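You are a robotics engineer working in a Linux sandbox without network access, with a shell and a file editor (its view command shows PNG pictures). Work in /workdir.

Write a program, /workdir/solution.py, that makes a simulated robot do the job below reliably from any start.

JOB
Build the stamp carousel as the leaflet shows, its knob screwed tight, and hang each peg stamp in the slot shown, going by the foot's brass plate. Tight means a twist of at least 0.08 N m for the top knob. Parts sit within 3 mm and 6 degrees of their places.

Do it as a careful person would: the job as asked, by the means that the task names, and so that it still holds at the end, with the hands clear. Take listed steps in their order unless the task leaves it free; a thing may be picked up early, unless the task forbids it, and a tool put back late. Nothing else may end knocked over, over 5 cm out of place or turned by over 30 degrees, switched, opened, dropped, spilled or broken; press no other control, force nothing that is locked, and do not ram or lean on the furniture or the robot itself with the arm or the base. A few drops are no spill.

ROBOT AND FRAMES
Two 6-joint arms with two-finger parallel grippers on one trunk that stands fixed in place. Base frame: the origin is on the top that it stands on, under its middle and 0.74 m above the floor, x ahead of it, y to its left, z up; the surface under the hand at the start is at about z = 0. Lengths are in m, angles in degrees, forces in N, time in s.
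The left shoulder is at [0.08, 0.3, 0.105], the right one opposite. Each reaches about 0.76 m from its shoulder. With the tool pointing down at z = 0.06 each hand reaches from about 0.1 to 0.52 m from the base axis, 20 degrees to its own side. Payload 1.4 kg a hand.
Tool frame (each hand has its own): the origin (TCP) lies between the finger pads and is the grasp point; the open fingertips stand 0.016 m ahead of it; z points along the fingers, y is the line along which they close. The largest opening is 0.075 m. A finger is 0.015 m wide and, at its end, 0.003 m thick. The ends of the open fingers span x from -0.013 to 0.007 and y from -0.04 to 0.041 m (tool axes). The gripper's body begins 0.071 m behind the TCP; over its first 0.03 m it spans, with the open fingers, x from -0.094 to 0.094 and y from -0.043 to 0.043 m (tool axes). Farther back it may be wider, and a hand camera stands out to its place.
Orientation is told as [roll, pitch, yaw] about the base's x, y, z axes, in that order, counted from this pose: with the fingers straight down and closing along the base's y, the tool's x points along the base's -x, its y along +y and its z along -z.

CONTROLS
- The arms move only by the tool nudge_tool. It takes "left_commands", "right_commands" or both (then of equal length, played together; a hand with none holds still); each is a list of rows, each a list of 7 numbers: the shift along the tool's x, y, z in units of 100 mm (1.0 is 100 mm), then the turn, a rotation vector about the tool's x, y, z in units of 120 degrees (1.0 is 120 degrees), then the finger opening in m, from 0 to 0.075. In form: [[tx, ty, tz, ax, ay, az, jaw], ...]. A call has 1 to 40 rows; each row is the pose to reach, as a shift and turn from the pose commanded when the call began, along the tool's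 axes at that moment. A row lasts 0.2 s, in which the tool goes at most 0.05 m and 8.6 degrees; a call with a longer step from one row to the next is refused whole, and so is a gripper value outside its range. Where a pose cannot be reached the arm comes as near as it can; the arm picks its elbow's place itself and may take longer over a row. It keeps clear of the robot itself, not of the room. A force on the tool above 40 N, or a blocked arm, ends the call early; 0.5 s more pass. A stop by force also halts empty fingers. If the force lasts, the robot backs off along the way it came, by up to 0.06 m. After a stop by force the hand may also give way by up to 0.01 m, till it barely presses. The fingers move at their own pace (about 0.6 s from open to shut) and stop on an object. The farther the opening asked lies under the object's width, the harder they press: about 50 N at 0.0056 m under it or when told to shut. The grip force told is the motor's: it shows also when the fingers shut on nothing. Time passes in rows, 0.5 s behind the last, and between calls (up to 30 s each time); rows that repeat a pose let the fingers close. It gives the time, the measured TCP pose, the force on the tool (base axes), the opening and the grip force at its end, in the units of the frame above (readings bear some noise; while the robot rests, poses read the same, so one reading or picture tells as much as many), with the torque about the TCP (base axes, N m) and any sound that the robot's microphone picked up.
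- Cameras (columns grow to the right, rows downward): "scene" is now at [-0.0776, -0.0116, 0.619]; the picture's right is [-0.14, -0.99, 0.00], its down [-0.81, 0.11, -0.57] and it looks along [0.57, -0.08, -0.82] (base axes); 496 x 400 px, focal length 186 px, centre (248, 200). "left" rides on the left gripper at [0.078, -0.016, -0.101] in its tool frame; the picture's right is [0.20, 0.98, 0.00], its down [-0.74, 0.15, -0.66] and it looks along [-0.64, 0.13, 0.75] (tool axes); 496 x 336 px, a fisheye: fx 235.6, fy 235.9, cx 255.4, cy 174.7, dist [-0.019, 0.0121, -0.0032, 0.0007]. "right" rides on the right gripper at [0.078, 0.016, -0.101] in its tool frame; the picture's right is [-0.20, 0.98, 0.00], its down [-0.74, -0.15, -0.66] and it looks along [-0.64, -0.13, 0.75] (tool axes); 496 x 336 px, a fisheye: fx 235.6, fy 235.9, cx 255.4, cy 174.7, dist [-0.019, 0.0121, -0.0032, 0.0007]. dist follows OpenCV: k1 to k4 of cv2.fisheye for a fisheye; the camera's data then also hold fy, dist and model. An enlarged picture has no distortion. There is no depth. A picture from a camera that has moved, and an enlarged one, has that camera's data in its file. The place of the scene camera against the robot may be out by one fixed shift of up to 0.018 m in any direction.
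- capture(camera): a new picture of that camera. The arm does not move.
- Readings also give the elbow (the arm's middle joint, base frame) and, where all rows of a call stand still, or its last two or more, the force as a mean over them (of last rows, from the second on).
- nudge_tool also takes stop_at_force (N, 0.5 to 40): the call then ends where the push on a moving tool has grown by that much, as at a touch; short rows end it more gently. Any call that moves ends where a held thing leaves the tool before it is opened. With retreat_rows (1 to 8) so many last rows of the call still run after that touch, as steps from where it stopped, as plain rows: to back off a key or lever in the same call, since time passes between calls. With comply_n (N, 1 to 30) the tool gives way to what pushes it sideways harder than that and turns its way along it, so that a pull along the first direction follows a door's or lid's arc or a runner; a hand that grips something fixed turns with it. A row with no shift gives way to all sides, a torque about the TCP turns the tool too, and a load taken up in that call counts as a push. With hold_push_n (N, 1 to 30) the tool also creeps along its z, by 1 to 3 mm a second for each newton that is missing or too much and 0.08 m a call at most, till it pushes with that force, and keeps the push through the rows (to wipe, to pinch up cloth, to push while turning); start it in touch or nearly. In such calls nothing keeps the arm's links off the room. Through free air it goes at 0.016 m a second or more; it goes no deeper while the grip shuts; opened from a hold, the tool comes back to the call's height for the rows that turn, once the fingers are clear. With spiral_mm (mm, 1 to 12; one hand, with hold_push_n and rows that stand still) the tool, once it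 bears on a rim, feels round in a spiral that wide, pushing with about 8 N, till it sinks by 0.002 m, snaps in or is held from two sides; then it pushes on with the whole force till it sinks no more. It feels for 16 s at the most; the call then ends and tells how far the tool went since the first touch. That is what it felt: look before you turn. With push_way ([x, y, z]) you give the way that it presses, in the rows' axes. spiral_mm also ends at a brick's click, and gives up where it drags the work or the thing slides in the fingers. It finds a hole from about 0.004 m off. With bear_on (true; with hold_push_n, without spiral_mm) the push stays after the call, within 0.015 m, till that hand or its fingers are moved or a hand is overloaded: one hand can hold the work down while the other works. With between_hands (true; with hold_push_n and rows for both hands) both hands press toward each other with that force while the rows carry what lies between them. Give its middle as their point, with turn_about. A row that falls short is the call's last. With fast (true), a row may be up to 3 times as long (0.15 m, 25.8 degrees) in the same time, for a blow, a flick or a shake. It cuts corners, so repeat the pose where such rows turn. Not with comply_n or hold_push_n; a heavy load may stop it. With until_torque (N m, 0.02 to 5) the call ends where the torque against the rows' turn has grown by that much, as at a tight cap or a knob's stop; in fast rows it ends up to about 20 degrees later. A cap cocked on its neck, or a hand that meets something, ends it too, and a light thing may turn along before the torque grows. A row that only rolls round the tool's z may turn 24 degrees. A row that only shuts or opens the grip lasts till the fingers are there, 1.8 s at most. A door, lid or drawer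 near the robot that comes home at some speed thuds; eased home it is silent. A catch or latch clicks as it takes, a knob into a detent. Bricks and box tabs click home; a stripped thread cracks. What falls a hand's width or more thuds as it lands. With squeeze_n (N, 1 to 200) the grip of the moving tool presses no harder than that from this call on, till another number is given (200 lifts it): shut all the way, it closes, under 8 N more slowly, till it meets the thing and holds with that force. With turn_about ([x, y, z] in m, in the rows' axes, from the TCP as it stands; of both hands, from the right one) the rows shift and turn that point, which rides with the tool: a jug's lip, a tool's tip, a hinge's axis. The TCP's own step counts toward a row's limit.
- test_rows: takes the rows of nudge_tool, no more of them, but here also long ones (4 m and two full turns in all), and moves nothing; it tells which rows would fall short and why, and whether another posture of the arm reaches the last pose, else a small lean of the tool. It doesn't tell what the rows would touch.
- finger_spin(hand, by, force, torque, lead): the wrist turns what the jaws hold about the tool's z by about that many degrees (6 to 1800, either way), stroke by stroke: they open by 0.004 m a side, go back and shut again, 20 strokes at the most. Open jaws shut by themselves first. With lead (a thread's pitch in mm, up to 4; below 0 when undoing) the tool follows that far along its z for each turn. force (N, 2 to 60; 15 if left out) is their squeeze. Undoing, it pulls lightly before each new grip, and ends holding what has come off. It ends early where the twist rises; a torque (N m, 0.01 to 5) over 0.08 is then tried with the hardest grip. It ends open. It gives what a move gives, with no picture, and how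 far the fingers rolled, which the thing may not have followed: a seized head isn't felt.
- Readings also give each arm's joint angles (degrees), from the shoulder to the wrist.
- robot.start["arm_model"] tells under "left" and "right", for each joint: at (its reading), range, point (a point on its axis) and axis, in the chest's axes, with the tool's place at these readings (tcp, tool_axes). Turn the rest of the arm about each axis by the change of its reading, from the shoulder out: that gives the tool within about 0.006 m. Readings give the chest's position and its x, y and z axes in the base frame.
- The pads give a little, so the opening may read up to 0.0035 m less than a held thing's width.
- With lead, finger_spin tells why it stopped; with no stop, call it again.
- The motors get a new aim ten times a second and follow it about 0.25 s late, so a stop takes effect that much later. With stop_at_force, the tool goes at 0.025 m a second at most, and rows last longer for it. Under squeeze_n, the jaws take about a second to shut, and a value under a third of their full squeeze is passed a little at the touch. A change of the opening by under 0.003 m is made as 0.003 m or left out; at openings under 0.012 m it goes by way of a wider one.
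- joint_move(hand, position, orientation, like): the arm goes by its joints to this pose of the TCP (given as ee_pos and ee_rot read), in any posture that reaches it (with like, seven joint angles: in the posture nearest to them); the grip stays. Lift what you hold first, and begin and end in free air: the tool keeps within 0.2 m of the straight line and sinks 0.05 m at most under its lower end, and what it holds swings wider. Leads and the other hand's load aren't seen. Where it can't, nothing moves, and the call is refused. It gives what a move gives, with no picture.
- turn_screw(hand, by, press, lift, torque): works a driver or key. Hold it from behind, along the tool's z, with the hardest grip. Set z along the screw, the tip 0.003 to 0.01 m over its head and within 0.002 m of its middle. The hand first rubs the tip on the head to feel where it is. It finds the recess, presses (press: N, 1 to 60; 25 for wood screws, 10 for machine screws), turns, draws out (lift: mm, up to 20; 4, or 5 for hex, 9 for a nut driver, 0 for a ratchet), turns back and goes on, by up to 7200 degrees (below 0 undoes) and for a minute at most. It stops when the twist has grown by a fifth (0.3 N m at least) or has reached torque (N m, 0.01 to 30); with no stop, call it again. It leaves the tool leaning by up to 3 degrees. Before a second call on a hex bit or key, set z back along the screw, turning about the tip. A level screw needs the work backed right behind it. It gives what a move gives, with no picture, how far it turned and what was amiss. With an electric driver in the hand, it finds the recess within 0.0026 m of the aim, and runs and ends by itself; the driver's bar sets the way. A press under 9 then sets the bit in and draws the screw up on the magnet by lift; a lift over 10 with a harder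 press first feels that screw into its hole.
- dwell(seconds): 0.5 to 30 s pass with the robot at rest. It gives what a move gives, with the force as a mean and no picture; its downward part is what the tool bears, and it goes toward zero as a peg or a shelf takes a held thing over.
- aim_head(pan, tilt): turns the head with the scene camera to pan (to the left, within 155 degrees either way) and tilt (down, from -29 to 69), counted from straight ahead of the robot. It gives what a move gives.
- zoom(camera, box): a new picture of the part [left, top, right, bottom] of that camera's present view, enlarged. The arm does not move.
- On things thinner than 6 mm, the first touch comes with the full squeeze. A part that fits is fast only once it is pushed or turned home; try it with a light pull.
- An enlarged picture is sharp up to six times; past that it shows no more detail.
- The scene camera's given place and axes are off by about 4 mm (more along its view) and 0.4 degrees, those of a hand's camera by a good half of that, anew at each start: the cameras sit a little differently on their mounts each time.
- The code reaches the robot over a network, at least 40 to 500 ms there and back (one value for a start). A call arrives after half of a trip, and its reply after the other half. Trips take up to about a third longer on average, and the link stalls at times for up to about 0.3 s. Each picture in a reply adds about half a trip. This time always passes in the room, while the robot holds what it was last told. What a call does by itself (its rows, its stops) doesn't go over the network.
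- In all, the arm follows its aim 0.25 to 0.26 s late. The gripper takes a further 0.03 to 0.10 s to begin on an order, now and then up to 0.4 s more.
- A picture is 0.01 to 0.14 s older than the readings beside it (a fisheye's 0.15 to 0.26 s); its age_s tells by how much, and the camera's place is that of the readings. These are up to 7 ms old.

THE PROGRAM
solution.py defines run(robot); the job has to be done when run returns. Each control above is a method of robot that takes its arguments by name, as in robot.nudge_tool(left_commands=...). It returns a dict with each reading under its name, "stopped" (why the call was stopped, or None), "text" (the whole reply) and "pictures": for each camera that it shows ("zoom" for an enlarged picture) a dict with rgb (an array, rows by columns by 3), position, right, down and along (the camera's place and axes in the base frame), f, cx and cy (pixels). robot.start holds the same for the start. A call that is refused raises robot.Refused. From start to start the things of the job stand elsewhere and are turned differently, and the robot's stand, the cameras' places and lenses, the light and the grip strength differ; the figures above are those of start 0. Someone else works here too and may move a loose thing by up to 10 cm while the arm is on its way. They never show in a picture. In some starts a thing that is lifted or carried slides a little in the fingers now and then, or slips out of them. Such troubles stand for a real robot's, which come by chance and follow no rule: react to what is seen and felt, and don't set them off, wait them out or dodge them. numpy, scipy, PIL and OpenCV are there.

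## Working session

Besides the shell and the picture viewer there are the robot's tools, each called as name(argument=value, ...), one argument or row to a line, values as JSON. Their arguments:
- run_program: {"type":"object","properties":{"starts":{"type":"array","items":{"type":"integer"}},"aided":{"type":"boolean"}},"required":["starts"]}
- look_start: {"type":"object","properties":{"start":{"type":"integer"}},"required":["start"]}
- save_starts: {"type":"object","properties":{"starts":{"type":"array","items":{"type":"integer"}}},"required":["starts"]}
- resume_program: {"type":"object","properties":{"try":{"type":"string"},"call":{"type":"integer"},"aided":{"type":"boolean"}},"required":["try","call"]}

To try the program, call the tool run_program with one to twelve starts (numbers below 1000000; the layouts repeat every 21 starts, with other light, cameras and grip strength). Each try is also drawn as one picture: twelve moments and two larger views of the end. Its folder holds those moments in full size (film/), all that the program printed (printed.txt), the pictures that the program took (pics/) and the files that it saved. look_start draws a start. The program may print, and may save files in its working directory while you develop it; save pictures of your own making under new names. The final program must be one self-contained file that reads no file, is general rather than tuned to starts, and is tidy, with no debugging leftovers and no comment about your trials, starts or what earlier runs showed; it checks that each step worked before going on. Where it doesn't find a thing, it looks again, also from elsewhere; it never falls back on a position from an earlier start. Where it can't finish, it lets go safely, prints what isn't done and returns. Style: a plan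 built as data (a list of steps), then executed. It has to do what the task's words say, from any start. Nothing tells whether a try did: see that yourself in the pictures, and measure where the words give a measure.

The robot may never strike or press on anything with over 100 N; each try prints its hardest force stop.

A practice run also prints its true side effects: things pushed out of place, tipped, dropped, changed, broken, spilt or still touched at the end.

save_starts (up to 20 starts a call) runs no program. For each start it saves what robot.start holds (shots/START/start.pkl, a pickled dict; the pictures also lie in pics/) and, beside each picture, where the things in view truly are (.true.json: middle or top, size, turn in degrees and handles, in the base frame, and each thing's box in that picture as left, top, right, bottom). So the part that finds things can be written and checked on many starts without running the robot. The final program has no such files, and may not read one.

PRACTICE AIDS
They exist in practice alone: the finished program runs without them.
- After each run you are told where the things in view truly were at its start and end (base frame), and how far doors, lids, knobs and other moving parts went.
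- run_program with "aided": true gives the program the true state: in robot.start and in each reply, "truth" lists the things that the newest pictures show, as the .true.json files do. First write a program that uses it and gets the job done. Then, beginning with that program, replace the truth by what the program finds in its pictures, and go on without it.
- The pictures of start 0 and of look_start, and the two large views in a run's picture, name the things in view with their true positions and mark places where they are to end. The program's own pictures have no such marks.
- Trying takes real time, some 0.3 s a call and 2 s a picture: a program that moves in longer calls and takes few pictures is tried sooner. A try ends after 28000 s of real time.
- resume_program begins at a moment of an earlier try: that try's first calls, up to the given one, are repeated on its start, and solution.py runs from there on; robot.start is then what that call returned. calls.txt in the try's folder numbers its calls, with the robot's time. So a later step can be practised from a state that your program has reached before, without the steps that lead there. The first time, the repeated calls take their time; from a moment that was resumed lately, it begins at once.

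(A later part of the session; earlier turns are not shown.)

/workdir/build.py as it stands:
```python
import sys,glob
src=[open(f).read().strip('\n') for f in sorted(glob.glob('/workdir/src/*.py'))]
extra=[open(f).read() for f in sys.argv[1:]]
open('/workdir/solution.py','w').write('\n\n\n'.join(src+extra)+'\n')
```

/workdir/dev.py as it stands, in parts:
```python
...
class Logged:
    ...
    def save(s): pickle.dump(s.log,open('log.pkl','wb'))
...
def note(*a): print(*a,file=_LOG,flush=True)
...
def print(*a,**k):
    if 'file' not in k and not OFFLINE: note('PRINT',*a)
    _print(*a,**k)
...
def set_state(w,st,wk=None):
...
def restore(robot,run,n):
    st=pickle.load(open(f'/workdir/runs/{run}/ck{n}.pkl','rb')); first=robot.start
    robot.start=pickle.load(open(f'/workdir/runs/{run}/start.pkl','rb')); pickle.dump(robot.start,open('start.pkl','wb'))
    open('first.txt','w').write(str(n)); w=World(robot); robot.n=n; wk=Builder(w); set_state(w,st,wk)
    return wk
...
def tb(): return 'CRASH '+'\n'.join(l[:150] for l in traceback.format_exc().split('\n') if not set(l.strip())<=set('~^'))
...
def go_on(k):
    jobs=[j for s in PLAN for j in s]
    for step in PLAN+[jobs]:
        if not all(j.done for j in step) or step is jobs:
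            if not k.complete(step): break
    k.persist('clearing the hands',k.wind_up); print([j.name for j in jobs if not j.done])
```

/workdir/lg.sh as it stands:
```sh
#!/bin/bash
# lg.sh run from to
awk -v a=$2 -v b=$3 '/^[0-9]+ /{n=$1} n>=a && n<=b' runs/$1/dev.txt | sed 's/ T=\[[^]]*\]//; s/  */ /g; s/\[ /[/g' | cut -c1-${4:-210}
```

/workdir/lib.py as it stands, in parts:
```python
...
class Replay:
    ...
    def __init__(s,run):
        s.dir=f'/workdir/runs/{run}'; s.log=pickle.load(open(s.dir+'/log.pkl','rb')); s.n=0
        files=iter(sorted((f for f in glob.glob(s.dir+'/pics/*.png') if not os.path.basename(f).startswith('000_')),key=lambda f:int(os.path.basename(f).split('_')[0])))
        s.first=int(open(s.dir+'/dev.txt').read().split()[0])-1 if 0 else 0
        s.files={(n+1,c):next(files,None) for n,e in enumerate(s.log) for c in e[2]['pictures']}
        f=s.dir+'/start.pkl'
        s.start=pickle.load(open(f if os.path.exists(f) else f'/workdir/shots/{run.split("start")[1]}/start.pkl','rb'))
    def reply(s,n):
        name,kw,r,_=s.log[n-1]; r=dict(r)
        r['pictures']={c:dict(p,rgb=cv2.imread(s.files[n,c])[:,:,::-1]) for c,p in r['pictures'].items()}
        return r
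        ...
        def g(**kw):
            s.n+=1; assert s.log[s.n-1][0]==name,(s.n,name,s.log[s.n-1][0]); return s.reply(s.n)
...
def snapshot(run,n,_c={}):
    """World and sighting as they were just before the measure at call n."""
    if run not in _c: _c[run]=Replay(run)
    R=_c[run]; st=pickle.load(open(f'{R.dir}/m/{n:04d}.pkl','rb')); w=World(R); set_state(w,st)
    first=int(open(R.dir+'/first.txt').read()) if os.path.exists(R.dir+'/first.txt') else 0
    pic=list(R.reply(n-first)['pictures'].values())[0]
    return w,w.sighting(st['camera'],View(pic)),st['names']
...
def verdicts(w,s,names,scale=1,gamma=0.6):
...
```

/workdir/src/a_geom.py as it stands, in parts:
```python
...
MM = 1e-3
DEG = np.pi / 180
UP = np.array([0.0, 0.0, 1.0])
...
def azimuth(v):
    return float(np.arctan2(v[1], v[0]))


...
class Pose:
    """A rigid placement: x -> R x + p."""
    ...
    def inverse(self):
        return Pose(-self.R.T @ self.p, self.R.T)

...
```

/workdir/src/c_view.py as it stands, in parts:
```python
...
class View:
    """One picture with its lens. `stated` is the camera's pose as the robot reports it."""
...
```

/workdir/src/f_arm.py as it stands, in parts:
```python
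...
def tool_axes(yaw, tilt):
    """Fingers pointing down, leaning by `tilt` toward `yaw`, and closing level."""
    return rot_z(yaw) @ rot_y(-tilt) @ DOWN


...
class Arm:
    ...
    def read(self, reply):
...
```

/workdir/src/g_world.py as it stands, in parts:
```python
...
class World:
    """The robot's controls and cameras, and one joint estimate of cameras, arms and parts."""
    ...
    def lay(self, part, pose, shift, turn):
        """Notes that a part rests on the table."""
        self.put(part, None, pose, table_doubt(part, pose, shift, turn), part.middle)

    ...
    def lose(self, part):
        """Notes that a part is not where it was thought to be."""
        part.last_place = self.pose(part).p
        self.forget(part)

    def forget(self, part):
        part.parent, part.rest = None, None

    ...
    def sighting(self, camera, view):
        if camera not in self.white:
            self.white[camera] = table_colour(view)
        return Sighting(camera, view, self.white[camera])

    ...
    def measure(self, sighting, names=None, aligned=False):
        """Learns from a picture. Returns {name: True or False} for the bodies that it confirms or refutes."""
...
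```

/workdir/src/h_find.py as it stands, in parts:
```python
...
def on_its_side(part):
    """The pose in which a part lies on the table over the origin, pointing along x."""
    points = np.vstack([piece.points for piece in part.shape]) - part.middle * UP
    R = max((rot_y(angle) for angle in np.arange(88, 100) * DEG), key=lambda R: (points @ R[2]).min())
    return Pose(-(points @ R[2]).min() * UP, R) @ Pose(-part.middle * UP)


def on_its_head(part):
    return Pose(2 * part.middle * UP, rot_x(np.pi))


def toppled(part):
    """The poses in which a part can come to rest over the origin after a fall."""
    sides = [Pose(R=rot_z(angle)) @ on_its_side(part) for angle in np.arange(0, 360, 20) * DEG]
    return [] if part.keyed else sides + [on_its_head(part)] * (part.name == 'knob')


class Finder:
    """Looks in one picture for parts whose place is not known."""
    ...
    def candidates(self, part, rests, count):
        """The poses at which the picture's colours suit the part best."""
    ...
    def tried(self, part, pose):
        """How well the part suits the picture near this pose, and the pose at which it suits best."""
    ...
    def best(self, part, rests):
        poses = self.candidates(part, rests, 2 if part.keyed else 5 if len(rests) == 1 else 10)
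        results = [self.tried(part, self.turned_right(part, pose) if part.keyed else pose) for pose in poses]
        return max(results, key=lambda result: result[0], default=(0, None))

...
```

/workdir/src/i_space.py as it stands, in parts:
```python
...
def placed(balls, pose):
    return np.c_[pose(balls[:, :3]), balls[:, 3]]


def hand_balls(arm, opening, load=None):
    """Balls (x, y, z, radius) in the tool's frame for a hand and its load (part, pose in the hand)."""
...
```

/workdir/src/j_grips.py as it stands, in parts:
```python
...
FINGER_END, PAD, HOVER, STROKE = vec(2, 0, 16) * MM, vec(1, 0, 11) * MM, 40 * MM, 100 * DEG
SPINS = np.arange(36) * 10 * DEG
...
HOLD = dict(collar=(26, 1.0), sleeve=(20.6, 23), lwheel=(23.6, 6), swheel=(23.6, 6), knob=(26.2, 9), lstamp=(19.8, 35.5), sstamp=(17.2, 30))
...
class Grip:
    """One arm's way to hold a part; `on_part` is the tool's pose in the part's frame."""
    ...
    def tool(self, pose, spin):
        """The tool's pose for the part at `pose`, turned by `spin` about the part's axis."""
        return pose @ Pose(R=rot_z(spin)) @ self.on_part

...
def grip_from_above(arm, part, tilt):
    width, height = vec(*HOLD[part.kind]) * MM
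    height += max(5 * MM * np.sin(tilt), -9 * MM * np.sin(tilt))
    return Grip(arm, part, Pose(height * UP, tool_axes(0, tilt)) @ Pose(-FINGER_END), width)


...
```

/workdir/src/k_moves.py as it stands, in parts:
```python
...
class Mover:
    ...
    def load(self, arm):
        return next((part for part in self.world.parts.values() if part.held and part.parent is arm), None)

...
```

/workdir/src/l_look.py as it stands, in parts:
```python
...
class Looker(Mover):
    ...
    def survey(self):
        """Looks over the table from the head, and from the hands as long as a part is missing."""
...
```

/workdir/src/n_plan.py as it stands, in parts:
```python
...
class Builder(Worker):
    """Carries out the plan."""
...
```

```bash
cd /workdir && cat runs/021_start2/dev.txt | sed 's/ T=\[[^]]*\]//; s/  */ /g; s/\[ /[/g' | cut -c1-240
```

```text
409 move right 9 t=622.3 at=[318. -279.8 95.2] miss=[0.8 -0.9 0.1 0.1 0.1 -0.5] w=42.9 F=[-0.6, 0.1, 0.4] 
410 see right full n=116 low= dtool=[-0.6 1.3 0.9 0.4 -0. 0.1]
find right purple:0.62
PRINT the large purple stamp: purple is not under the hand
412 move right 9 t=626.3 at=[222.3 -359.3 249. ] miss=[-1.7 -1.6 0.2 0. 0.3 0.2] w=42.9 F=[0.1, -0.1, -0.7] 
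418 see scene zoom n=680 low=
find scene purple:0.94@[315.1 -281.1 15.5][1. 0.1 -0.1]
419 move right 9 t=634.5 at=[320.1 -281.2 97.3] miss=[1.4 0.4 -1.6 -0.4 0.2 -0.4] w=42.9 F=[0.6, 0.8, -0.3] 
420 see right full n=132 low= dtool=[-0.1 1.3 1.3 0.3 -0.1 0. ]
find right purple:0.89@[314.3 -281.1 15.5][1. 0.1 -0.1]
===== purple right tilt 129 spin 0 cost 11.7/4.0 at [314.3 -281.1 15.5] out [0. 0. 0.]
422 move right 6 t=640.8 at=[316.2 -282.3 80.3] miss=[0.1 0.5 0.6 -0.1 -0.1 -0.1] w=42.9 F=[0.8, 0.3, 0.1] 
423 see right full n=109 low= dtool=[-0.4 0.1 0.1 0.3 -0.1 -0.1]
424 move right 7 t=643.0 at=[315.6 -282. 40.1] miss=[0.8 0.8 0.3 -0.1 0.1 -0.1] w=42.9 F=[-0.9, -1.1, 0.4] 
425 see right zoom n=170 low= dtool=[0.3 -0. 0.5 0. -0. -0. ]
426 move right 5 t=644.7 at=[316.2 -282. 24.6] miss=[0.1 0.9 -0.3 0. -0. -0.1] w=42.9 F=[-0.9, -0.2, 0.6] 
427 move right 3 t=646.6 at=[316.6 -281.6 24.1] miss=[-0.4 0.1 0.4 0.4 -0. 0.1] w=26.7 F=[-0.1, -0.9, 0.5] 
428 move right 6 t=648.4 at=[317. -281.7 62.6] miss=[-0.4 0.1 1.3 -0. -0. 0.1] w=26.7 F=[-0.7, -0.8, -0.9] 
429 move right 21 t=654.9 at=[205.5 38.2 111.6] miss=[-1.3 -0.2 0.9 0.5 -0.1 0.4] w=26.7 F=[0.5, -0.5, 0.4] 
430 see right zoom n=66 low= dtool=[-0. 0. -0. 0. 0. -0.] held purple 0.91/73 off=[-0.5 0.4 0.6 -0.3 -0. -0.4] onfoot=[137.5 -44.4 103.4] lean=[-8.9 -51.9]
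431 move left 13 t=658.3 at=[210.1 126.2 142.6] miss=[-0.4 -0.1 -1.4 0.1 0.2 0. ] w=34.7 F=[0.5, 0.7, -0.4] 
432 see left full n=149 low= dtool=[-0.5 -0.7 0.9 -0. -0.1 0. ] held purple 1.00/19 off=[0.7 0.8 1.1 -0.6 0.4 -0.6] onfoot=[137.7 -44.4 101.6] lean=[-8.7 -52.1]
433 move left 6 t=660.4 at=[207.1 103.8 129.4] miss=[0.7 0.6 -0.2 0.2 -0.1 0.4] w=34.7 F=[1.4, 0.6, 0.5] 
434 see left zoom n=230 low= dtool=[0.2 0.1 -0.2 -0. 0. 0.1] held purple 0.97/86 off=[1.7 0.3 0.7 -0.4 0.9 -0.2] onfoot=[137.2 -43.4 100.8] lean=[-9.3 -52.2]
435 move left 5 t=662.2 at=[207.1 88.8 122.2] miss=[0.5 -0. -0.3 0.1 0.2 -0. ] w=34.7 F=[-0.8, 0.8, 0.5] 
436 move left 3 t=664.2 at=[208. 89. 121.4] miss=[-0.5 -0.2 0.6 -0.2 -0.1 -0.1] w=18.8 F=[-0.2, 0.5, -0.7] 
437 move right 3 t=665.5 at=[205.4 38.8 111.2] miss=[-1.5 -0.4 0.6 -0. -0.1 0.2] w=37.0 F=[-0.1, -0.1, 0.9] 
438 move left 8 t=667.7 at=[210. 125.9 138. ] miss=[-0.7 0.6 0.5 0.1 -0. -0.3] w=18.8 F=[-0.3, -0.1, -0.6] 
439 move right 21 t=672.5 at=[220.2 -359.1 251.6] miss=[-0.3 -0.7 -1.3 0.3 0.2 0.3] w=37.0 F=[-0.4, 0.5, -0.3] 
440 move left 15 t=676.1 at=[299.7 102.8 120. ] miss=[-0.2 -0.7 -0.3 0.1 -0.1 0.1] w=18.8 F=[-1.1, 0.0, -0.1] 
441 see left full n=233 low= dtool=[-0.4 0.2 0.7 0.1 -0.1 -0. ] held purple 1.00/19 off=[0.8 -0.5 -0.9 0.6 1.5 -0.4] onfoot=[39.4 -94.9 68. ] lean=[-1.2 1.1]
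442 see left zoom n=301 low= dtool=[-0.1 -0.1 -0.2 -0. 0. 0. ] held purple 1.00/66 off=[0.5 -0.3 -1.6 0.5 0.8 -0.2] onfoot=[39. -94.9 68.6] lean=[-0.7 0.5]
443 move left 10 t=679.2 at=[306.4 88.8 84.7] miss=[0.5 -0.4 0.3 0. -0.1 0.3] w=18.8 F=[-0.5, 1.1, 0.8] 
444 see left zoom n=273 low= dtool=[0.4 1. -0.3 0.1 0. 0.1] held purple 0.99/98 off=[0.2 -0.3 -1.6 0.5 0.3 -0.2] onfoot=[32. -80.5 32.6] lean=[0. -0.2]
445 move left 3 t=680.6 at=[307.5 87.7 85.3] miss=[-0.8 0.6 -0.3 -0.2 0.2 0.2] w=18.8 F=[-0.2, 0.9, -0.1] 
446 move left 5 t=682.2 at=[311.7 78.4 84.2] miss=[0.3 0.2 0.8 -0.1 -0.1 0. ] w=18.8 F=[-0.4, 0.2, -0.5] 
447 move left 6 t=683.9 at=[316.4 69.9 82.5] miss=[2. -3.2 0.5 -0.7 -0.7 -0.1] w=18.8 F=[-0.3, 0.8, -1.0] 
448 move left 4 t=685.3 at=[315.7 70.9 79. ] miss=[0.8 -1.1 -0.2 -0.1 -0. -0.2] w=18.8 F=[1.0, -0.2, 0.1] 
449 move left 3 t=686.6 at=[316.7 69.9 79.4] miss=[-0.6 0.4 -0.5 0.2 0.2 -0. ] w=28.7 F=[1.2, 0.1, 0.4] 
450 move left 8 t=688.8 at=[318.4 67.8 119.4] miss=[-1.7 1.9 -0.1 0.3 0.3 0.1] w=28.7 F=[-0.5, 0.4, -1.5] 
451 see left zoom n=275 low= dtool=[0.5 0.5 -0.1 0.1 -0. 0.1]
DONE the large purple stamp off [0.1 -0.3 0.1] [-0. 0.1 -0. ] wheel [-0.1 -0.1 -0.2] calls 43 real 65 cpu 19
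CHECKPOINT 452 the large purple stamp
```

View /workdir/runs/021_start2/film.png

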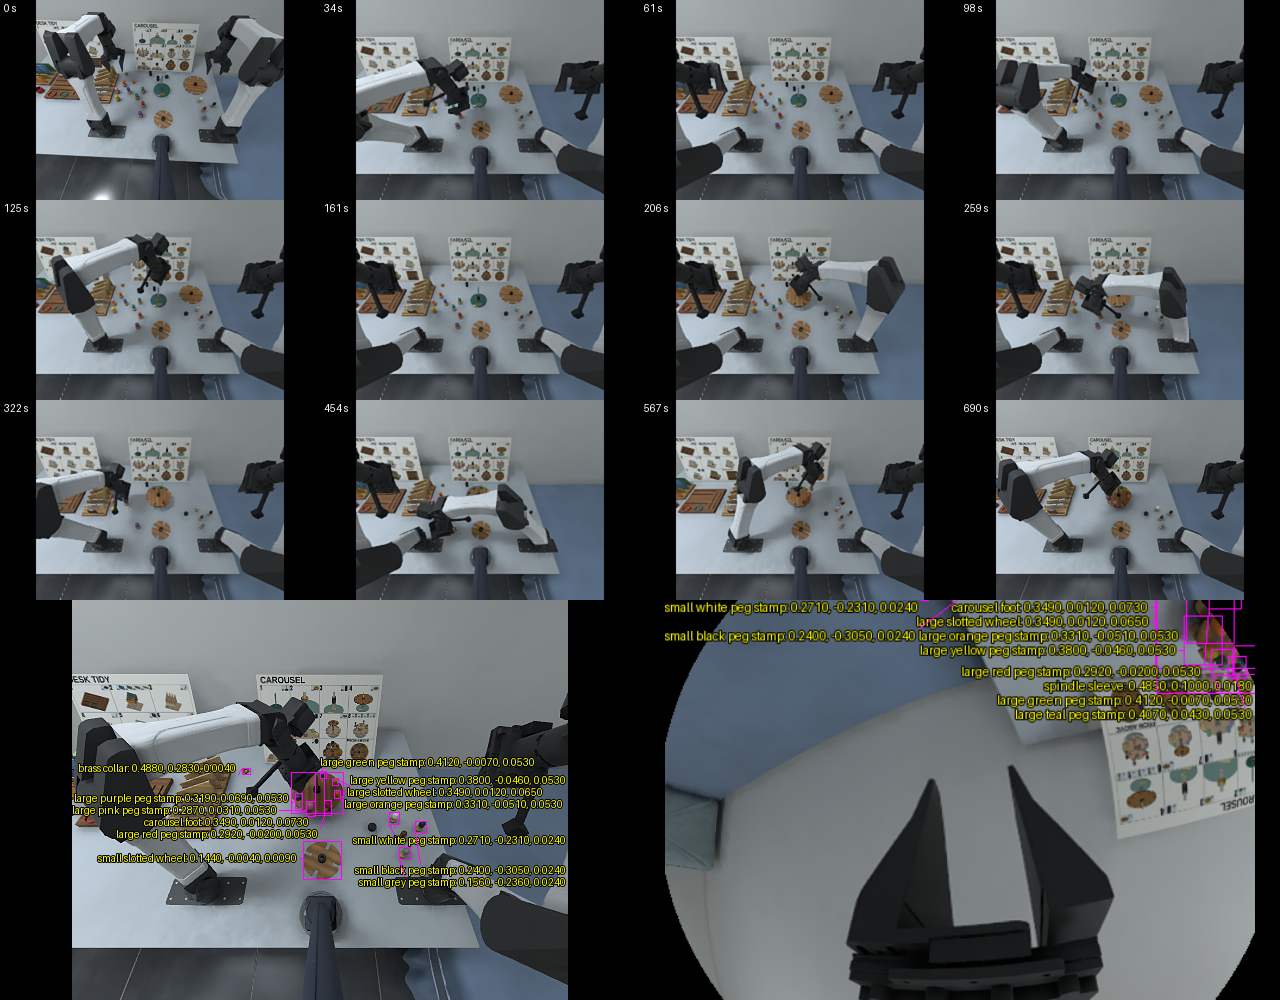

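```bash
cd /workdir && cat > exp13.py <<'EOF'
def run(robot):
    robot=Logged(robot)
    try:
        k=restore(robot,'020_start1',489)
        k.ATTEMPTS=4
        k.world.lose(k.world.parts['knob']); k.survey()
        go_on(k)
    except Exception: note(tb())
    finally: robot.save()
EOF
python3 build.py dev.py exp13.py && grep 'DONE\|FAILED\|END\|PRINT\|=====\|^find\|CHECK' runs/020_start1/dev.txt | cut -c1-200 | tail -30
```

```text
===== black right tilt 22 spin 0 cost 7.7/0.0 at [ 247.1 -259.7    0. ] out [0. 0. 0.]
DONE the small black stamp off [-0.7 -0.9 -0.1] [-0.2  0.3  0. ] wheel [-0.4  0.1  0.3] calls 21 real 31 cpu 3
CHECKPOINT 417 the small black stamp
===== brown left tilt 36 spin 290 cost 8.7/0.0 at [ 147.9 -227.3    0. ] out [0. 0. 0.]
DONE the small brown stamp off [-0.1  0.1 -0. ] [ 0.3 -2.2  0. ] wheel [0.2 0.  2.6] calls 24 real 44 cpu 5
CHECKPOINT 442 the small brown stamp
===== grey right tilt 30 spin 350 cost 11.9/0.0 at [ 285.3 -321.4    0. ] out [0. 0. 0.]
DONE the small grey stamp off [-1.  -0.2 -0.1] [-0.3  0.2  0. ] wheel [0.1 0.3 1.1] calls 21 real 28 cpu 2
CHECKPOINT 464 the small grey stamp
END the inspection calls 2 real 2 cpu 0
CHECKPOINT 467 the inspection
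===== collar1 left tilt 28 spin 0 cost 3.3/0.0 at [482.4 223.2   0. ] out [0. 0. 0.]
DONE the upper collar off [-0.5 -0.3  0.1] [0.2 0.5 0. ] wheel [0.1 0.1 0.7] calls 21 real 24 cpu 2
CHECKPOINT 489 the upper collar
===== knob left tilt 30 spin 330 cost 0.4/0.0 at [475.3  82.4   0. ] out [0. 0. 0.]
PRINT the knob: knob is not under the hand
find scene knob:0.95@[474.3  82.6   0. ][0. 0. 1.]
===== knob left tilt 26 spin 280 cost 0.6/0.3 at [474.3  82.6   0. ] out [0. 0. 0.]
PRINT the knob: the knob has missed the stud
PRINT the knob: the knob has missed the stud
PRINT the knob: the knob has missed the stud
PRINT the knob: the knob has missed the stud
PRINT the knob: the knob has missed the stud
PRINT the knob: the knob has missed the stud
PRINT the knob: the knob has missed the stud
FAILED the knob calls 79 real 115 cpu 10
CHECKPOINT 569 the knob
END clearing the hands calls 10 real 17 cpu 1
CHECKPOINT 580 clearing the hands
PRINT Not done: the knob
```

resume_program(
  try="020_start1",
  call=489,
)

```text
start 1: the program ran to its end; ended at 754 s after 9 calls; force stops 0; side effects: none; picture: runs/022_start1/film.png
truly, at the start (base frame, m): carousel foot middle [0.331, 0.022, 0.073], turned -82.0 degrees; brass collar middle [0.482, 0.215, 0.004], turned -162.0 degrees; spindle sleeve middle [0.403, 0.204, 0.018], turned -167.0 degrees; large slotted wheel middle [0.418, -0.216, 0.009], turned -98.0 degrees; spindle sleeve middle [0.491, 0.016, 0.018], turned 146.0 degrees; small slotted wheel middle [0.14, -0.038, 0.009], turned -107.0 degrees; brass collar middle [0.418, 0.247, 0.004], turned -168.0 degrees; large red peg stamp middle [0.221, 0.101, 0.027], turned -159.0 degrees; large orange peg stamp middle [0.328, 0.24, 0.027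], turned -179.0 degrees; large yellow peg stamp middle [0.214, 0.264, 0.027], turned 170.0 degrees; large green peg stamp middle [0.343, 0.141, 0.027], turned -176.0 degrees; large teal peg stamp middle [0.167, 0.071, 0.027], turned 167.0 degrees; large blue peg stamp middle [0.336, 0.189, 0.027], turned 169.0 degrees; large purple peg stamp middle [0.216, 0.208, 0.027], turned 150.0 degrees; large pink peg stamp middle [0.284, 0.158, 0.027], turned 171.0 degrees; small white peg stamp middle [0.281, -0.207, 0.024], turned 171.0 degrees
truly, at the end (base frame, m): carousel foot middle [0.331, 0.022, 0.073], turned -82.0 degrees; brass collar middle [0.331, 0.023, 0.132], turned 166.0 degrees; spindle sleeve middle [0.331, 0.022, 0.092], turned 161.0 degrees; large slotted wheel middle [0.33, 0.022, 0.065], turned -82.0 degrees; spindle sleeve middle [0.331, 0.022, 0.038], turned 124.0 degrees; small slotted wheel middle [0.33, 0.022, 0.119], turned -82.0 degrees; brass collar middle [0.33, 0.023, 0.016], turned 70.0 degrees; large red peg stamp middle [0.274, -0.011, 0.053], turned 160.0 degrees; large orange peg stamp middle [0.315, -0.041, 0.053], turned 107.0 degrees; large yellow peg stamp middle [0.363, -0.034, 0.053], turned 102.0 degrees; large green peg stamp middle [0.394, 0.006, 0.053], turned -140.0 degrees; large blue peg stamp middle [0.346, 0.086, 0.053], turned 84.0 degrees; large purple peg stamp middle [0.297, 0.079, 0.053], turned 100.0 degrees; large pink peg stamp middle [0.267, 0.039, 0.053], turned -173.0 degrees; small white peg stamp middle [0.293, 0.017, 0.109], turned 159.0 degrees; small black peg stamp middle [0.336, -0.015, 0.109], turned -111.0 degrees
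the knob: there is no way to set knob aside
the knob: there is no way to set knob aside
the knob: there is no way to set knob aside
the knob: there is no way to set knob aside
['the knob']
```

```bash
cd /workdir && cat runs/022_start1/dev.txt | sed 's/ T=\[[^]]*\]//; s/  */ /g; s/\[ /[/g' | cut -c1-240
```

```text
490 move left 16 t=747.0 at=[221.6 361. 251.8] miss=[-1.8 -1. -1.5 -0.2 0.1 -0.1] w=35.3 F=[-0.2, 0.3, 1.3] 
496 see scene zoom n=336 low=
find scene knob:1.00@[487.9 85.1 12.9][-1. -0.2 0. ]
PRINT the knob: there is no way to set knob aside
PRINT the knob: there is no way to set knob aside
PRINT the knob: there is no way to set knob aside
PRINT the knob: there is no way to set knob aside
FAILED the knob calls 0 real 1 cpu 1
CHECKPOINT 497 the knob
END clearing the hands calls 0 real 0 cpu 0
CHECKPOINT 498 clearing the hands
PRINT ['the knob']
```

```bash
cd /workdir && ./lg.sh 020_start1 489 520 200
```

```text
490 move left 13 t=746.6 at=[468.3 87. 76.5] miss=[1.4 -1.5 0.7 -0.2 -0.2 -0.3] w=41.4 F=[0.0, -0.2, -0.5] 
491 see left full n=112 low= dtool=[0.3 0.5 0.9 0. -0.1 -0.1]
492 move left 7 t=748.9 at=[471.6 85.7 42.4] miss=[-1.9 -0.3 -0.3 -0. 0.1 -0.2] w=41.4 F=[0.5, 0.1, 0.5] 
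493 see left zoom n=29 low=knob:0.46/64 dtool=[0. 0. 0. 0. 0. 0.]
PRINT the knob: knob is not under the hand
494 move left 7 t=751.2 at=[470.6 85.3 76.5] miss=[-0.8 0.2 0.1 0. 0. -0.1] w=41.4 F=[0.4, 0.7, -0.6] 
495 move left 20 t=755.9 at=[220.5 358.5 249.7] miss=[-0.6 1.3 -0.1 0.1 0.3 0.3] w=41.4 F=[0.3, -0.5, 0.3] 
501 see scene zoom n=341 low=
find scene knob:0.95@[474.3 82.6 0. ][0. 0. 1.]
===== knob left tilt 26 spin 280 cost 0.6/0.3 at [474.3 82.6 0. ] out [0. 0. 0.]
502 move left 20 t=762.7 at=[473.4 89.8 79.5] miss=[0. -2.1 -2.2 -0.1 -0.1 -0.1] w=41.4 F=[-0.8, 0.9, -0.4] 
503 see left full n=217 low= dtool=[-0.1 -1.2 1.3 -0.2 0.1 -0.1]
504 move left 7 t=765.1 at=[472.3 89.6 43.3] miss=[1.8 -1.6 -1.3 0. -0.1 0. ] w=41.4 F=[1.3, -0.5, 1.0] 
505 see left zoom n=45 low=knob:0.64/70 dtool=[-0.2 -0.1 -0.2 0.1 0. -0. ]
506 move left 5 t=767.0 at=[474.2 88.7 25.5] miss=[0.3 -0.2 0.8 -0.1 -0.1 0.1] w=41.4 F=[-1.2, 0.1, -0.5] 
507 move left 3 t=768.8 at=[474.3 88. 25.7] miss=[0.1 0.6 0.3 0. 0.1 0.1] w=24.9 F=[-0.5, 0.7, -0.1] 
508 move left 6 t=770.6 at=[473.9 87.2 64.7] miss=[0.8 1.7 0.8 0. -0.1 0.1] w=24.9 F=[-1.2, 0.4, -0.4] 
509 move left 21 t=775.5 at=[326.7 30.2 186.5] miss=[-0.4 -0.9 0.9 -0.1 -0.2 0.1] w=24.9 F=[0.6, -1.2, -0.3] 
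510 see left full n=157 low= dtool=[-0.5 -0.7 -0.2 0. 0.1 -0.1] held knob 0.83/10 off=[0.1 -0.2 -0.1 0.2 0.3 -0.1] onfoot=[0.2 -0.4 160.5] lean=[-0.6 0. ]
511 see left zoom n=351 low= dtool=[0.2 -0.1 -0.3 0. -0. 0. ] held knob 0.75/34 off=[-0.2 -0.2 -0.2 -0.2 -1.3 0. ] onfoot=[-0.2 -0.3 160.5] lean=[1.1 0.2]
512 move left 3 t=777.5 at=[326.7 29.2 176. ] miss=[0.1 0.2 0.6 0.1 0.1 0.1] w=24.9 F=[0.7, -1.4, 0.3] 
513 see left zoom n=310 low= dtool=[0.2 -0.1 0.1 0. -0. 0. ] held knob 0.71/35 off=[-0.3 -0.2 0.1 -0.3 -2.3 0. ] onfoot=[-0.5 0.4 150.3] lean=[1.1 -0.3]
514 move left 9 t=780.3 at=[328.3 28.7 170.2] miss=[-1.4 0.7 -5.9 0.3 1.2 -0.1] w=24.9 F=[-0.9, 0.4, 9.2] 
515 see left zoom n=279 low=knob:0.61/33 dtool=[0.1 0. 1.1 -0. -0.1 -0. ] held knob 0.61/33 off=[-0.7 -0.2 0.7 -0.1 -3.5 -0.1] onfoot=[-2.6 1.1 145.2] lean=[2.3 -0.9]
PRINT the knob: the knob has missed the stud
516 move left 5 t=782.3 at=[327.2 28.8 187.4] miss=[-0.5 0.6 -0.1 -0. 0. 0. ] w=24.9 F=[-0.4, 0.2, 0.0] 
517 move left 3 t=783.5 at=[327.7 28.1 188.1] miss=[-0.9 1.1 0.1 0.3 0.2 -0. ] w=24.9 F=[0.0, 0.4, -0.4] 
518 see left full n=154 low= dtool=[-0.8 -0.3 -0.4 -0. 0.1 -0. ] held knob 0.90/10 off=[-0.6 -0.2 0.7 -0.1 -3.5 -0.2] onfoot=[0.2 1.5 161.3] lean=[0. -0.5]
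519 see left zoom n=365 low= dtool=[0.2 -0.1 -0.3 0. -0. 0. ] held knob 0.69/33 off=[-1. -0.2 1.1 0.1 -2.9 -0. ] onfoot=[-0.4 1.7 160.8] lean=[-0.5 -0.4]
520 move left 3 t=785.5 at=[324.8 30.5 176.3] miss=[1.5 -1.2 1.3 -0.2 -0.5 0.1] w=24.9 F=[0.6, -1.0, 1.2] 
```

```bash
cd /workdir && cat > t36.py <<'EOF'
exec(open('lib.py').read())
ims=[]
for n in (491,493,503,505):
    w,s,names=snapshot('020_start1',n); part=w.parts['knob']; w.lose(part); F=Finder(w,s); t=time.time()
    res=[]
    for lab,rests in (('up',[Pose()]),('head',[on_its_head(part)]),('side',toppled(part)[:-1])):
        sc,pose=F.best(part,rests); res.append((lab,round(sc,2),None if pose is None else (pose(part.middle*UP)*1e3).round(0)))
        if pose is not None and n in(493,505):
            w.lay(part,pose,0,0); ims.append(verdicts(w,s,['knob'],1,0.45)); w.forget(part)
    print(n,res,time.time()-t)
cv2.imwrite('o.png',np.vstack([np.hstack(ims[:3]),np.hstack(ims[3:6])]) if len(ims)==6 else np.hstack(ims))
EOF
python3 t36.py
```

```text
Traceback (most recent call last):
  File "/workdir/t36.py", line 7, in <module>
    sc,pose=F.best(part,rests); res.append((lab,round(sc,2),None if pose is None else (pose(part.middle*UP)*1e3).round(0)))
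            ~~~~~~^^^^^^^^^^^^
  File "dev.py", line 64, in _b
    r=_best(f,part,rests); f.scores[part.name]=max(f.scores.get(part.name,0),r[0]); return r
                                                   ^^^^^^^^
AttributeError: 'Finder' object has no attribute 'scores'
```

```bash
cd /workdir && sed -i 's/F=Finder(w,s); t=time.time()/F=Finder(w,s); F.scores={}; t=time.time()/' t36.py && python3 t36.py
```

```text
491 [('up', np.float64(0.88), array([474.,  82.,  12.])), ('head', np.float64(0.99), array([477.,  81.,  12.])), ('side', np.float64(0.95), array([476.,  82.,  13.]))] 3.601280689239502
493 [('up', np.float64(0.67), array([473.,  84.,  12.])), ('head', np.float64(1.0), array([574.,  70.,  12.])), ('side', np.float64(0.81), array([473.,  84.,  13.]))] 2.2782771587371826
503 [('up', np.float64(0.93), array([476.,  86.,  12.])), ('head', np.float64(0.99), array([477.,  84.,  12.])), ('side', np.float64(0.96), array([476.,  85.,  13.]))] 4.506407976150513
505 [('up', np.float64(0.8), array([475.,  84.,  12.])), ('head', np.float64(0.92), array([476.,  81.,  12.])), ('side', np.float64(0.78), array([475.,  84.,  13.]))] 2.2883753776550293
```

View /workdir/o.png

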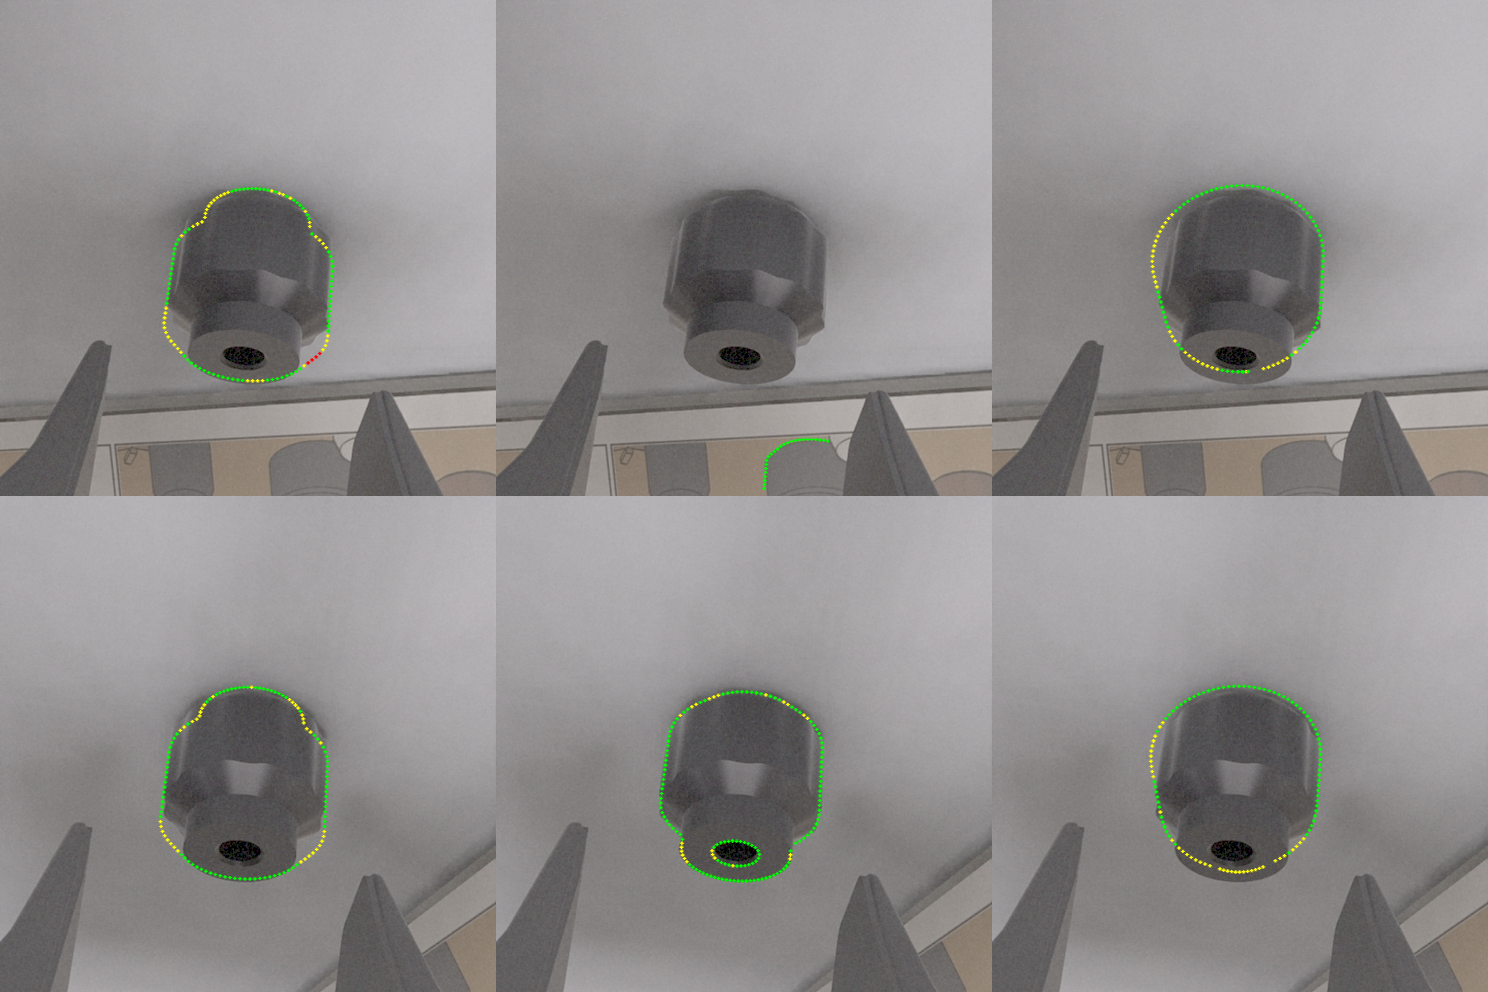

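```bash
cd /workdir && cat > t37.py <<'EOF'
exec(open('lib.py').read())
w=World(Replay('020_start1')); set_state(w,pickle.load(open(f'runs/020_start1/ck489.pkl','rb'))); k=Builder(w)
L,R=k.arms
def best_gap(part,held,height):
    old=HOLD[part.kind]; HOLD[part.kind]=(old[0],height); out=[]
    giver=placed(np.vstack([hand_balls(held.arm,o) for o in (held.width,held.ajar)]),held.on_part)
    for tilt in (0,14,26):
        grip=grip_from_above(R,part,tilt*DEG); balls=np.vstack([hand_balls(R,o) for o in (grip.width,grip.wide)]); g=[]
        for spin in SPINS[::1]:
            g.append(min((cdist(t[:,:3],giver[:,:3])-t[:,3:]-giver[:,3]).min() for t in (placed(balls,grip.tool(Pose(b*UP),spin)) for b in (0,0.015))))
        out.append('%d:%.1f@%d'%(tilt,max(g)*1e3,np.argmax(g)*10))
    HOLD[part.kind]=old; return ' '.join(out)
for name,places,heights in (('knob',[(17.4,-1),(25.8,7),(25.8,11)],(9,13)),('collar1',[(26,0),(26,4)],(1,3)),('white',[(20,3),(20,5)],(30,))):
    part=w.parts[name]; pose=on_its_side(part)
    for width,along in places:
        for yaw,tilt in ((0,32),(0,20),(180,-15),(180,-4)):
            held=Grip(L,part,pose.inverse()@Pose(pose(along*MM*UP),tool_axes(yaw*DEG,tilt*DEG))@Pose(-PAD),width*MM)
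            print(name,along,yaw,tilt,' | '.join(f'h{h} '+best_gap(part,held,h) for h in heights),flush=True)
EOF
python3 t37.py
```

```text
knob -1 0 32 h9 0:2.0@280 14:2.9@180 26:4.1@180 | h13 0:4.1@10 14:6.4@180 26:6.4@180
knob -1 0 20 h9 0:1.6@100 14:2.2@0 26:2.3@180 | h13 0:3.1@0 14:4.5@180 26:5.4@180
knob -1 180 -15 h9 0:7.4@270 14:9.4@280 26:9.5@280 | h13 0:11.0@270 14:11.6@90 26:11.7@90
knob -1 180 -4 h9 0:5.2@280 14:7.8@280 26:8.3@80 | h13 0:9.1@280 14:10.8@280 26:10.9@280
knob 7 0 32 h9 0:2.4@100 14:1.8@100 26:2.9@90 | h13 0:2.1@100 14:2.5@100 26:4.9@90
knob 7 0 20 h9 0:1.4@250 14:2.3@100 26:1.8@100 | h13 0:1.4@270 14:2.5@100 26:2.9@90
knob 7 180 -15 h9 0:4.3@100 14:5.3@270 26:7.6@270 | h13 0:6.5@100 14:8.0@270 26:9.3@90
knob 7 180 -4 h9 0:3.2@260 14:4.3@270 26:5.9@270 | h13 0:4.3@100 14:6.2@270 26:8.2@90
knob 11 0 32 h9 0:1.8@270 14:2.4@100 26:2.4@270 | h13 0:2.4@100 14:1.8@100 26:2.9@90
knob 11 0 20 h9 0:1.8@100 14:1.7@280 26:1.4@280 | h13 0:1.4@250 14:2.3@100 26:1.8@100
knob 11 180 -15 h9 0:2.9@100 14:4.3@270 26:5.3@270 | h13 0:4.3@100 14:5.3@270 26:7.6@270
knob 11 180 -4 h9 0:2.2@270 14:2.9@100 26:4.9@270 | h13 0:3.2@260 14:4.3@270 26:5.9@270
collar1 0 0 32 h1 0:1.8@100 14:2.1@110 26:3.0@90 | h3 0:1.7@100 14:2.7@100 26:3.3@90
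collar1 0 0 20 h1 0:2.1@250 14:1.9@100 26:1.7@180 | h3 0:1.3@110 14:2.3@100 26:2.3@90
collar1 0 180 -15 h1 0:4.1@100 14:4.9@270 26:7.0@270 | h3 0:4.8@100 14:6.0@270 26:8.2@90
collar1 0 180 -4 h1 0:3.1@100 14:4.4@270 26:5.5@270 | h3 0:3.7@260 14:4.7@270 26:6.6@270
collar1 4 0 32 h1 0:1.9@270 14:2.4@260 26:2.0@90 | h3 0:1.4@90 14:2.0@100 26:3.1@270
collar1 4 0 20 h1 0:1.5@260 14:1.6@180 26:1.6@270 | h3 0:1.8@100 14:1.5@180 26:1.8@100
collar1 4 180 -15 h1 0:2.9@260 14:3.8@270 26:5.1@270 | h3 0:3.1@260 14:4.3@270 26:5.8@270
collar1 4 180 -4 h1 0:1.9@270 14:2.7@100 26:4.8@90 | h3 0:2.3@260 14:3.5@100 26:5.0@270
white 3 0 32 h30 0:17.1@0 14:18.4@180 26:18.3@180
white 3 0 20 h30 0:14.9@0 14:17.0@180 26:18.0@180
white 3 180 -15 h30 0:20.6@80 14:21.8@110 26:21.9@100
white 3 180 -4 h30 0:21.0@80 14:22.1@100 26:22.2@100
white 5 0 32 h30 0:15.1@0 14:16.5@180 26:16.4@180
white 5 0 20 h30 0:13.0@0 14:15.2@180 26:16.0@180
white 5 180 -15 h30 0:18.7@80 14:20.0@100 26:20.1@100
white 5 180 -4 h30 0:19.1@80 14:20.1@100 26:20.2@100
```

```bash
cd /workdir && for r in 020_start1 020_start2 015_start2; do echo $r; grep -B7 'slipped' runs/$r/dev.txt | sed 's/ T=\[[^]]*\]//; s/  */ /g; s/\[ /[/g' | cut -c1-190; done; ls runs | tr '\n' ' '
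```

```text
020_start1
44 move left 5 t=76.2 at=[442.9 28.8 28.2] miss=[0. -0.1 -2.1 0.2 0.2 -0.2] w=40.9 F=[0.5, 0.0, 0.6] 
45 move left 3 t=77.4 at=[442.8 28.1 27.5] miss=[0.2 0.7 -1.3 0.3 0.2 -0.1] w=40.9 F=[0.9, -0.1, 0.1] 
46 move left 3 t=78.6 at=[441.7 28.7 26.5] miss=[1.4 0.2 -0.3 0.1 -0. -0.1] w=40.9 F=[0.4, -0.7, 0.0] 
47 move left 3 t=79.8 at=[442.7 29.1 26.2] miss=[0.3 -0.2 -0. -0.2 0. -0.1] w=40.9 F=[-0.8, 0.4, 0.8] 
48 move left 3 t=81.8 at=[442.5 29.3 26.1] miss=[0.4 -0.3 0.1 -0.1 -0.3 -0.1] w=24.4 F=[-0.7, 0.2, 0.6] 
49 move left 6 t=83.6 at=[443.1 29.1 61.7] miss=[-0.8 -0. 4.4 -0.1 -0.2 0. ] w=24.4 F=[0.4, -0.7, 0.0] 
51 move left 22 t=85.3 at=[422.8 67.1 81.9] miss=[-52. 218.5 5.5 3. 4.9 -108.1] w=0.0 F=[2.2, -1.3, 0.7] stopped in row 6 (left hand): the held thing left the tool; the commanded pose is now
PRINT making room: knob has slipped out of the fingers
020_start2
234 see left full n=234 low= dtool=[0.2 1.1 -1.2 0.2 -0.2 -0.1]
235 move left 6 t=347.6 at=[154.7 129.6 69.5] miss=[1. 0.7 -0.3 0.1 -0.1 -0. ] w=35.0 F=[-0.6, 0.3, -0.2] 
236 see left zoom n=146 low= dtool=[0.6 0.6 -0.6 -0. -0.2 0. ]
237 move left 4 t=349.1 at=[155.2 130. 53.9] miss=[0.4 0.2 -0.8 0.4 -0. -0.1] w=35.0 F=[-0.4, -0.5, -0.3] 
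238 move left 3 t=351.1 at=[155.1 130. 53.5] miss=[0.2 0.1 0.1 0.1 0. 0. ] w=18.5 F=[-0.6, -0.3, 0.0] 
239 move left 6 t=352.9 at=[155.6 128.8 93.2] miss=[-0.2 1.2 0.6 -0. 0. 0.1] w=18.5 F=[0.4, 0.8, -0.8] 
241 move left 9 t=354.8 at=[248.7 103.4 123.4] miss=[49.6 -1. -2.6 -0.7 -0.5 -3.6] w=0.0 F=[-0.5, 1.4, -1.5] stopped in row 6 (left hand): the held thing left the tool; the commanded pose is
PRINT the large purple stamp: purple has slipped out of the fingers
015_start2
68 see left full n=225 low= dtool=[1.1 1.2 -0.3 0.1 0.1 0.1]
69 move left 6 t=103.0 at=[436. 43.8 57.4] miss=[0.3 -0.1 -1. 0.1 -0.1 -0.1] w=35.0 F=[0.3, 0.3, 0.1] 
70 see left zoom n=180 low= dtool=[1.1 -0.8 -0.6 -0.1 -0. -0.1]
71 move left 4 t=104.5 at=[436.7 43. 41.1] miss=[-0.6 0.9 -0.6 -0. 0. 0. ] w=35.0 F=[-0.7, 1.1, -0.3] 
72 move left 3 t=106.5 at=[436.5 43.5 40.5] miss=[-0.2 -0. 0.3 -0. 0. -0.1] w=19.8 F=[0.6, 0.5, 2.5] 
73 move left 6 t=108.2 at=[436.8 42.9 79.2] miss=[-0.6 0.6 1.5 -0.1 -0.1 0.1] w=19.8 F=[-0.3, 0.3, -0.9] 
75 move left 14 t=111.1 at=[401.3 28.5 211.6] miss=[-56.7 -14.6 -9. 0.1 0. -8.7] w=0.0 F=[-1.2, 2.8, 0.1] stopped in row 8 (left hand): the held thing left the tool; the commanded pose is no
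PRINT the lower sleeve: sleeve1 has slipped out of the fingers
002_start1 003_start1 004_start0 004_start2 004_start3 004_start4 004_start5 004_start6 005_start1 006_start1 007_start1 007_start2 008_start1 009_start0 009_start12 009_start16 009_start17 009_start19 009_start3 009_start7 010_start1 011_start1 012_start1 013_start5 014_start0 014_start1 014_start2 014_start3 015_start0 015_start1 015_start2 015_start3 016_start1 017_start0 018_start0 019_start0 020_start1 020_start2 021_start2 022_start1 
```

```bash
cd /workdir && cat > t38.py <<'EOF'
exec(open('lib.py').read())
run='021_start2'
w,s,names=snapshot(run,410); w.measure(s); R=w.robot
pic=list(R.reply(411-408)['pictures'].values())[0]; s=w.sighting('right',View(pic))
part=w.parts['purple']; ims=[verdicts(w,s,['purple'],1,0.6)]; p0=w.pose(part); print(p0.p*1e3,p0.axis)
w.lose(part); F=Finder(w,s); F.scores={}
for pose in F.candidates(part,toppled(part),10):
    sc,q=F.tried(part,pose); print(pose.p*1e3,azimuth(pose.axis)/DEG,'->',round(sc,2),q.p*1e3,azimuth(q.axis)/DEG)
sc,pose=F.best(part,toppled(part)); w.lay(part,pose,0,0); ims.append(verdicts(w,s,['purple'],1,0.6))
cv2.imwrite('o.png',np.hstack(ims))
EOF
python3 t38.py
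```

```text
[ 314.6  -281.21   15.52] [ 0.99  0.07 -0.12]
[ 314.09 -278.     15.52] 0.0 -> 0.62 [ 314.18 -281.21   15.52] 4.233949106560671
[ 335.16 -300.65   15.52] 40.0 -> 0.02 [ 335.63 -308.83   15.52] 55.305028919535246
[ 329.16 -258.35   15.52] -40.000000000000014 -> 0.03 [ 329.43 -255.31   15.52] -38.64361721327032
```

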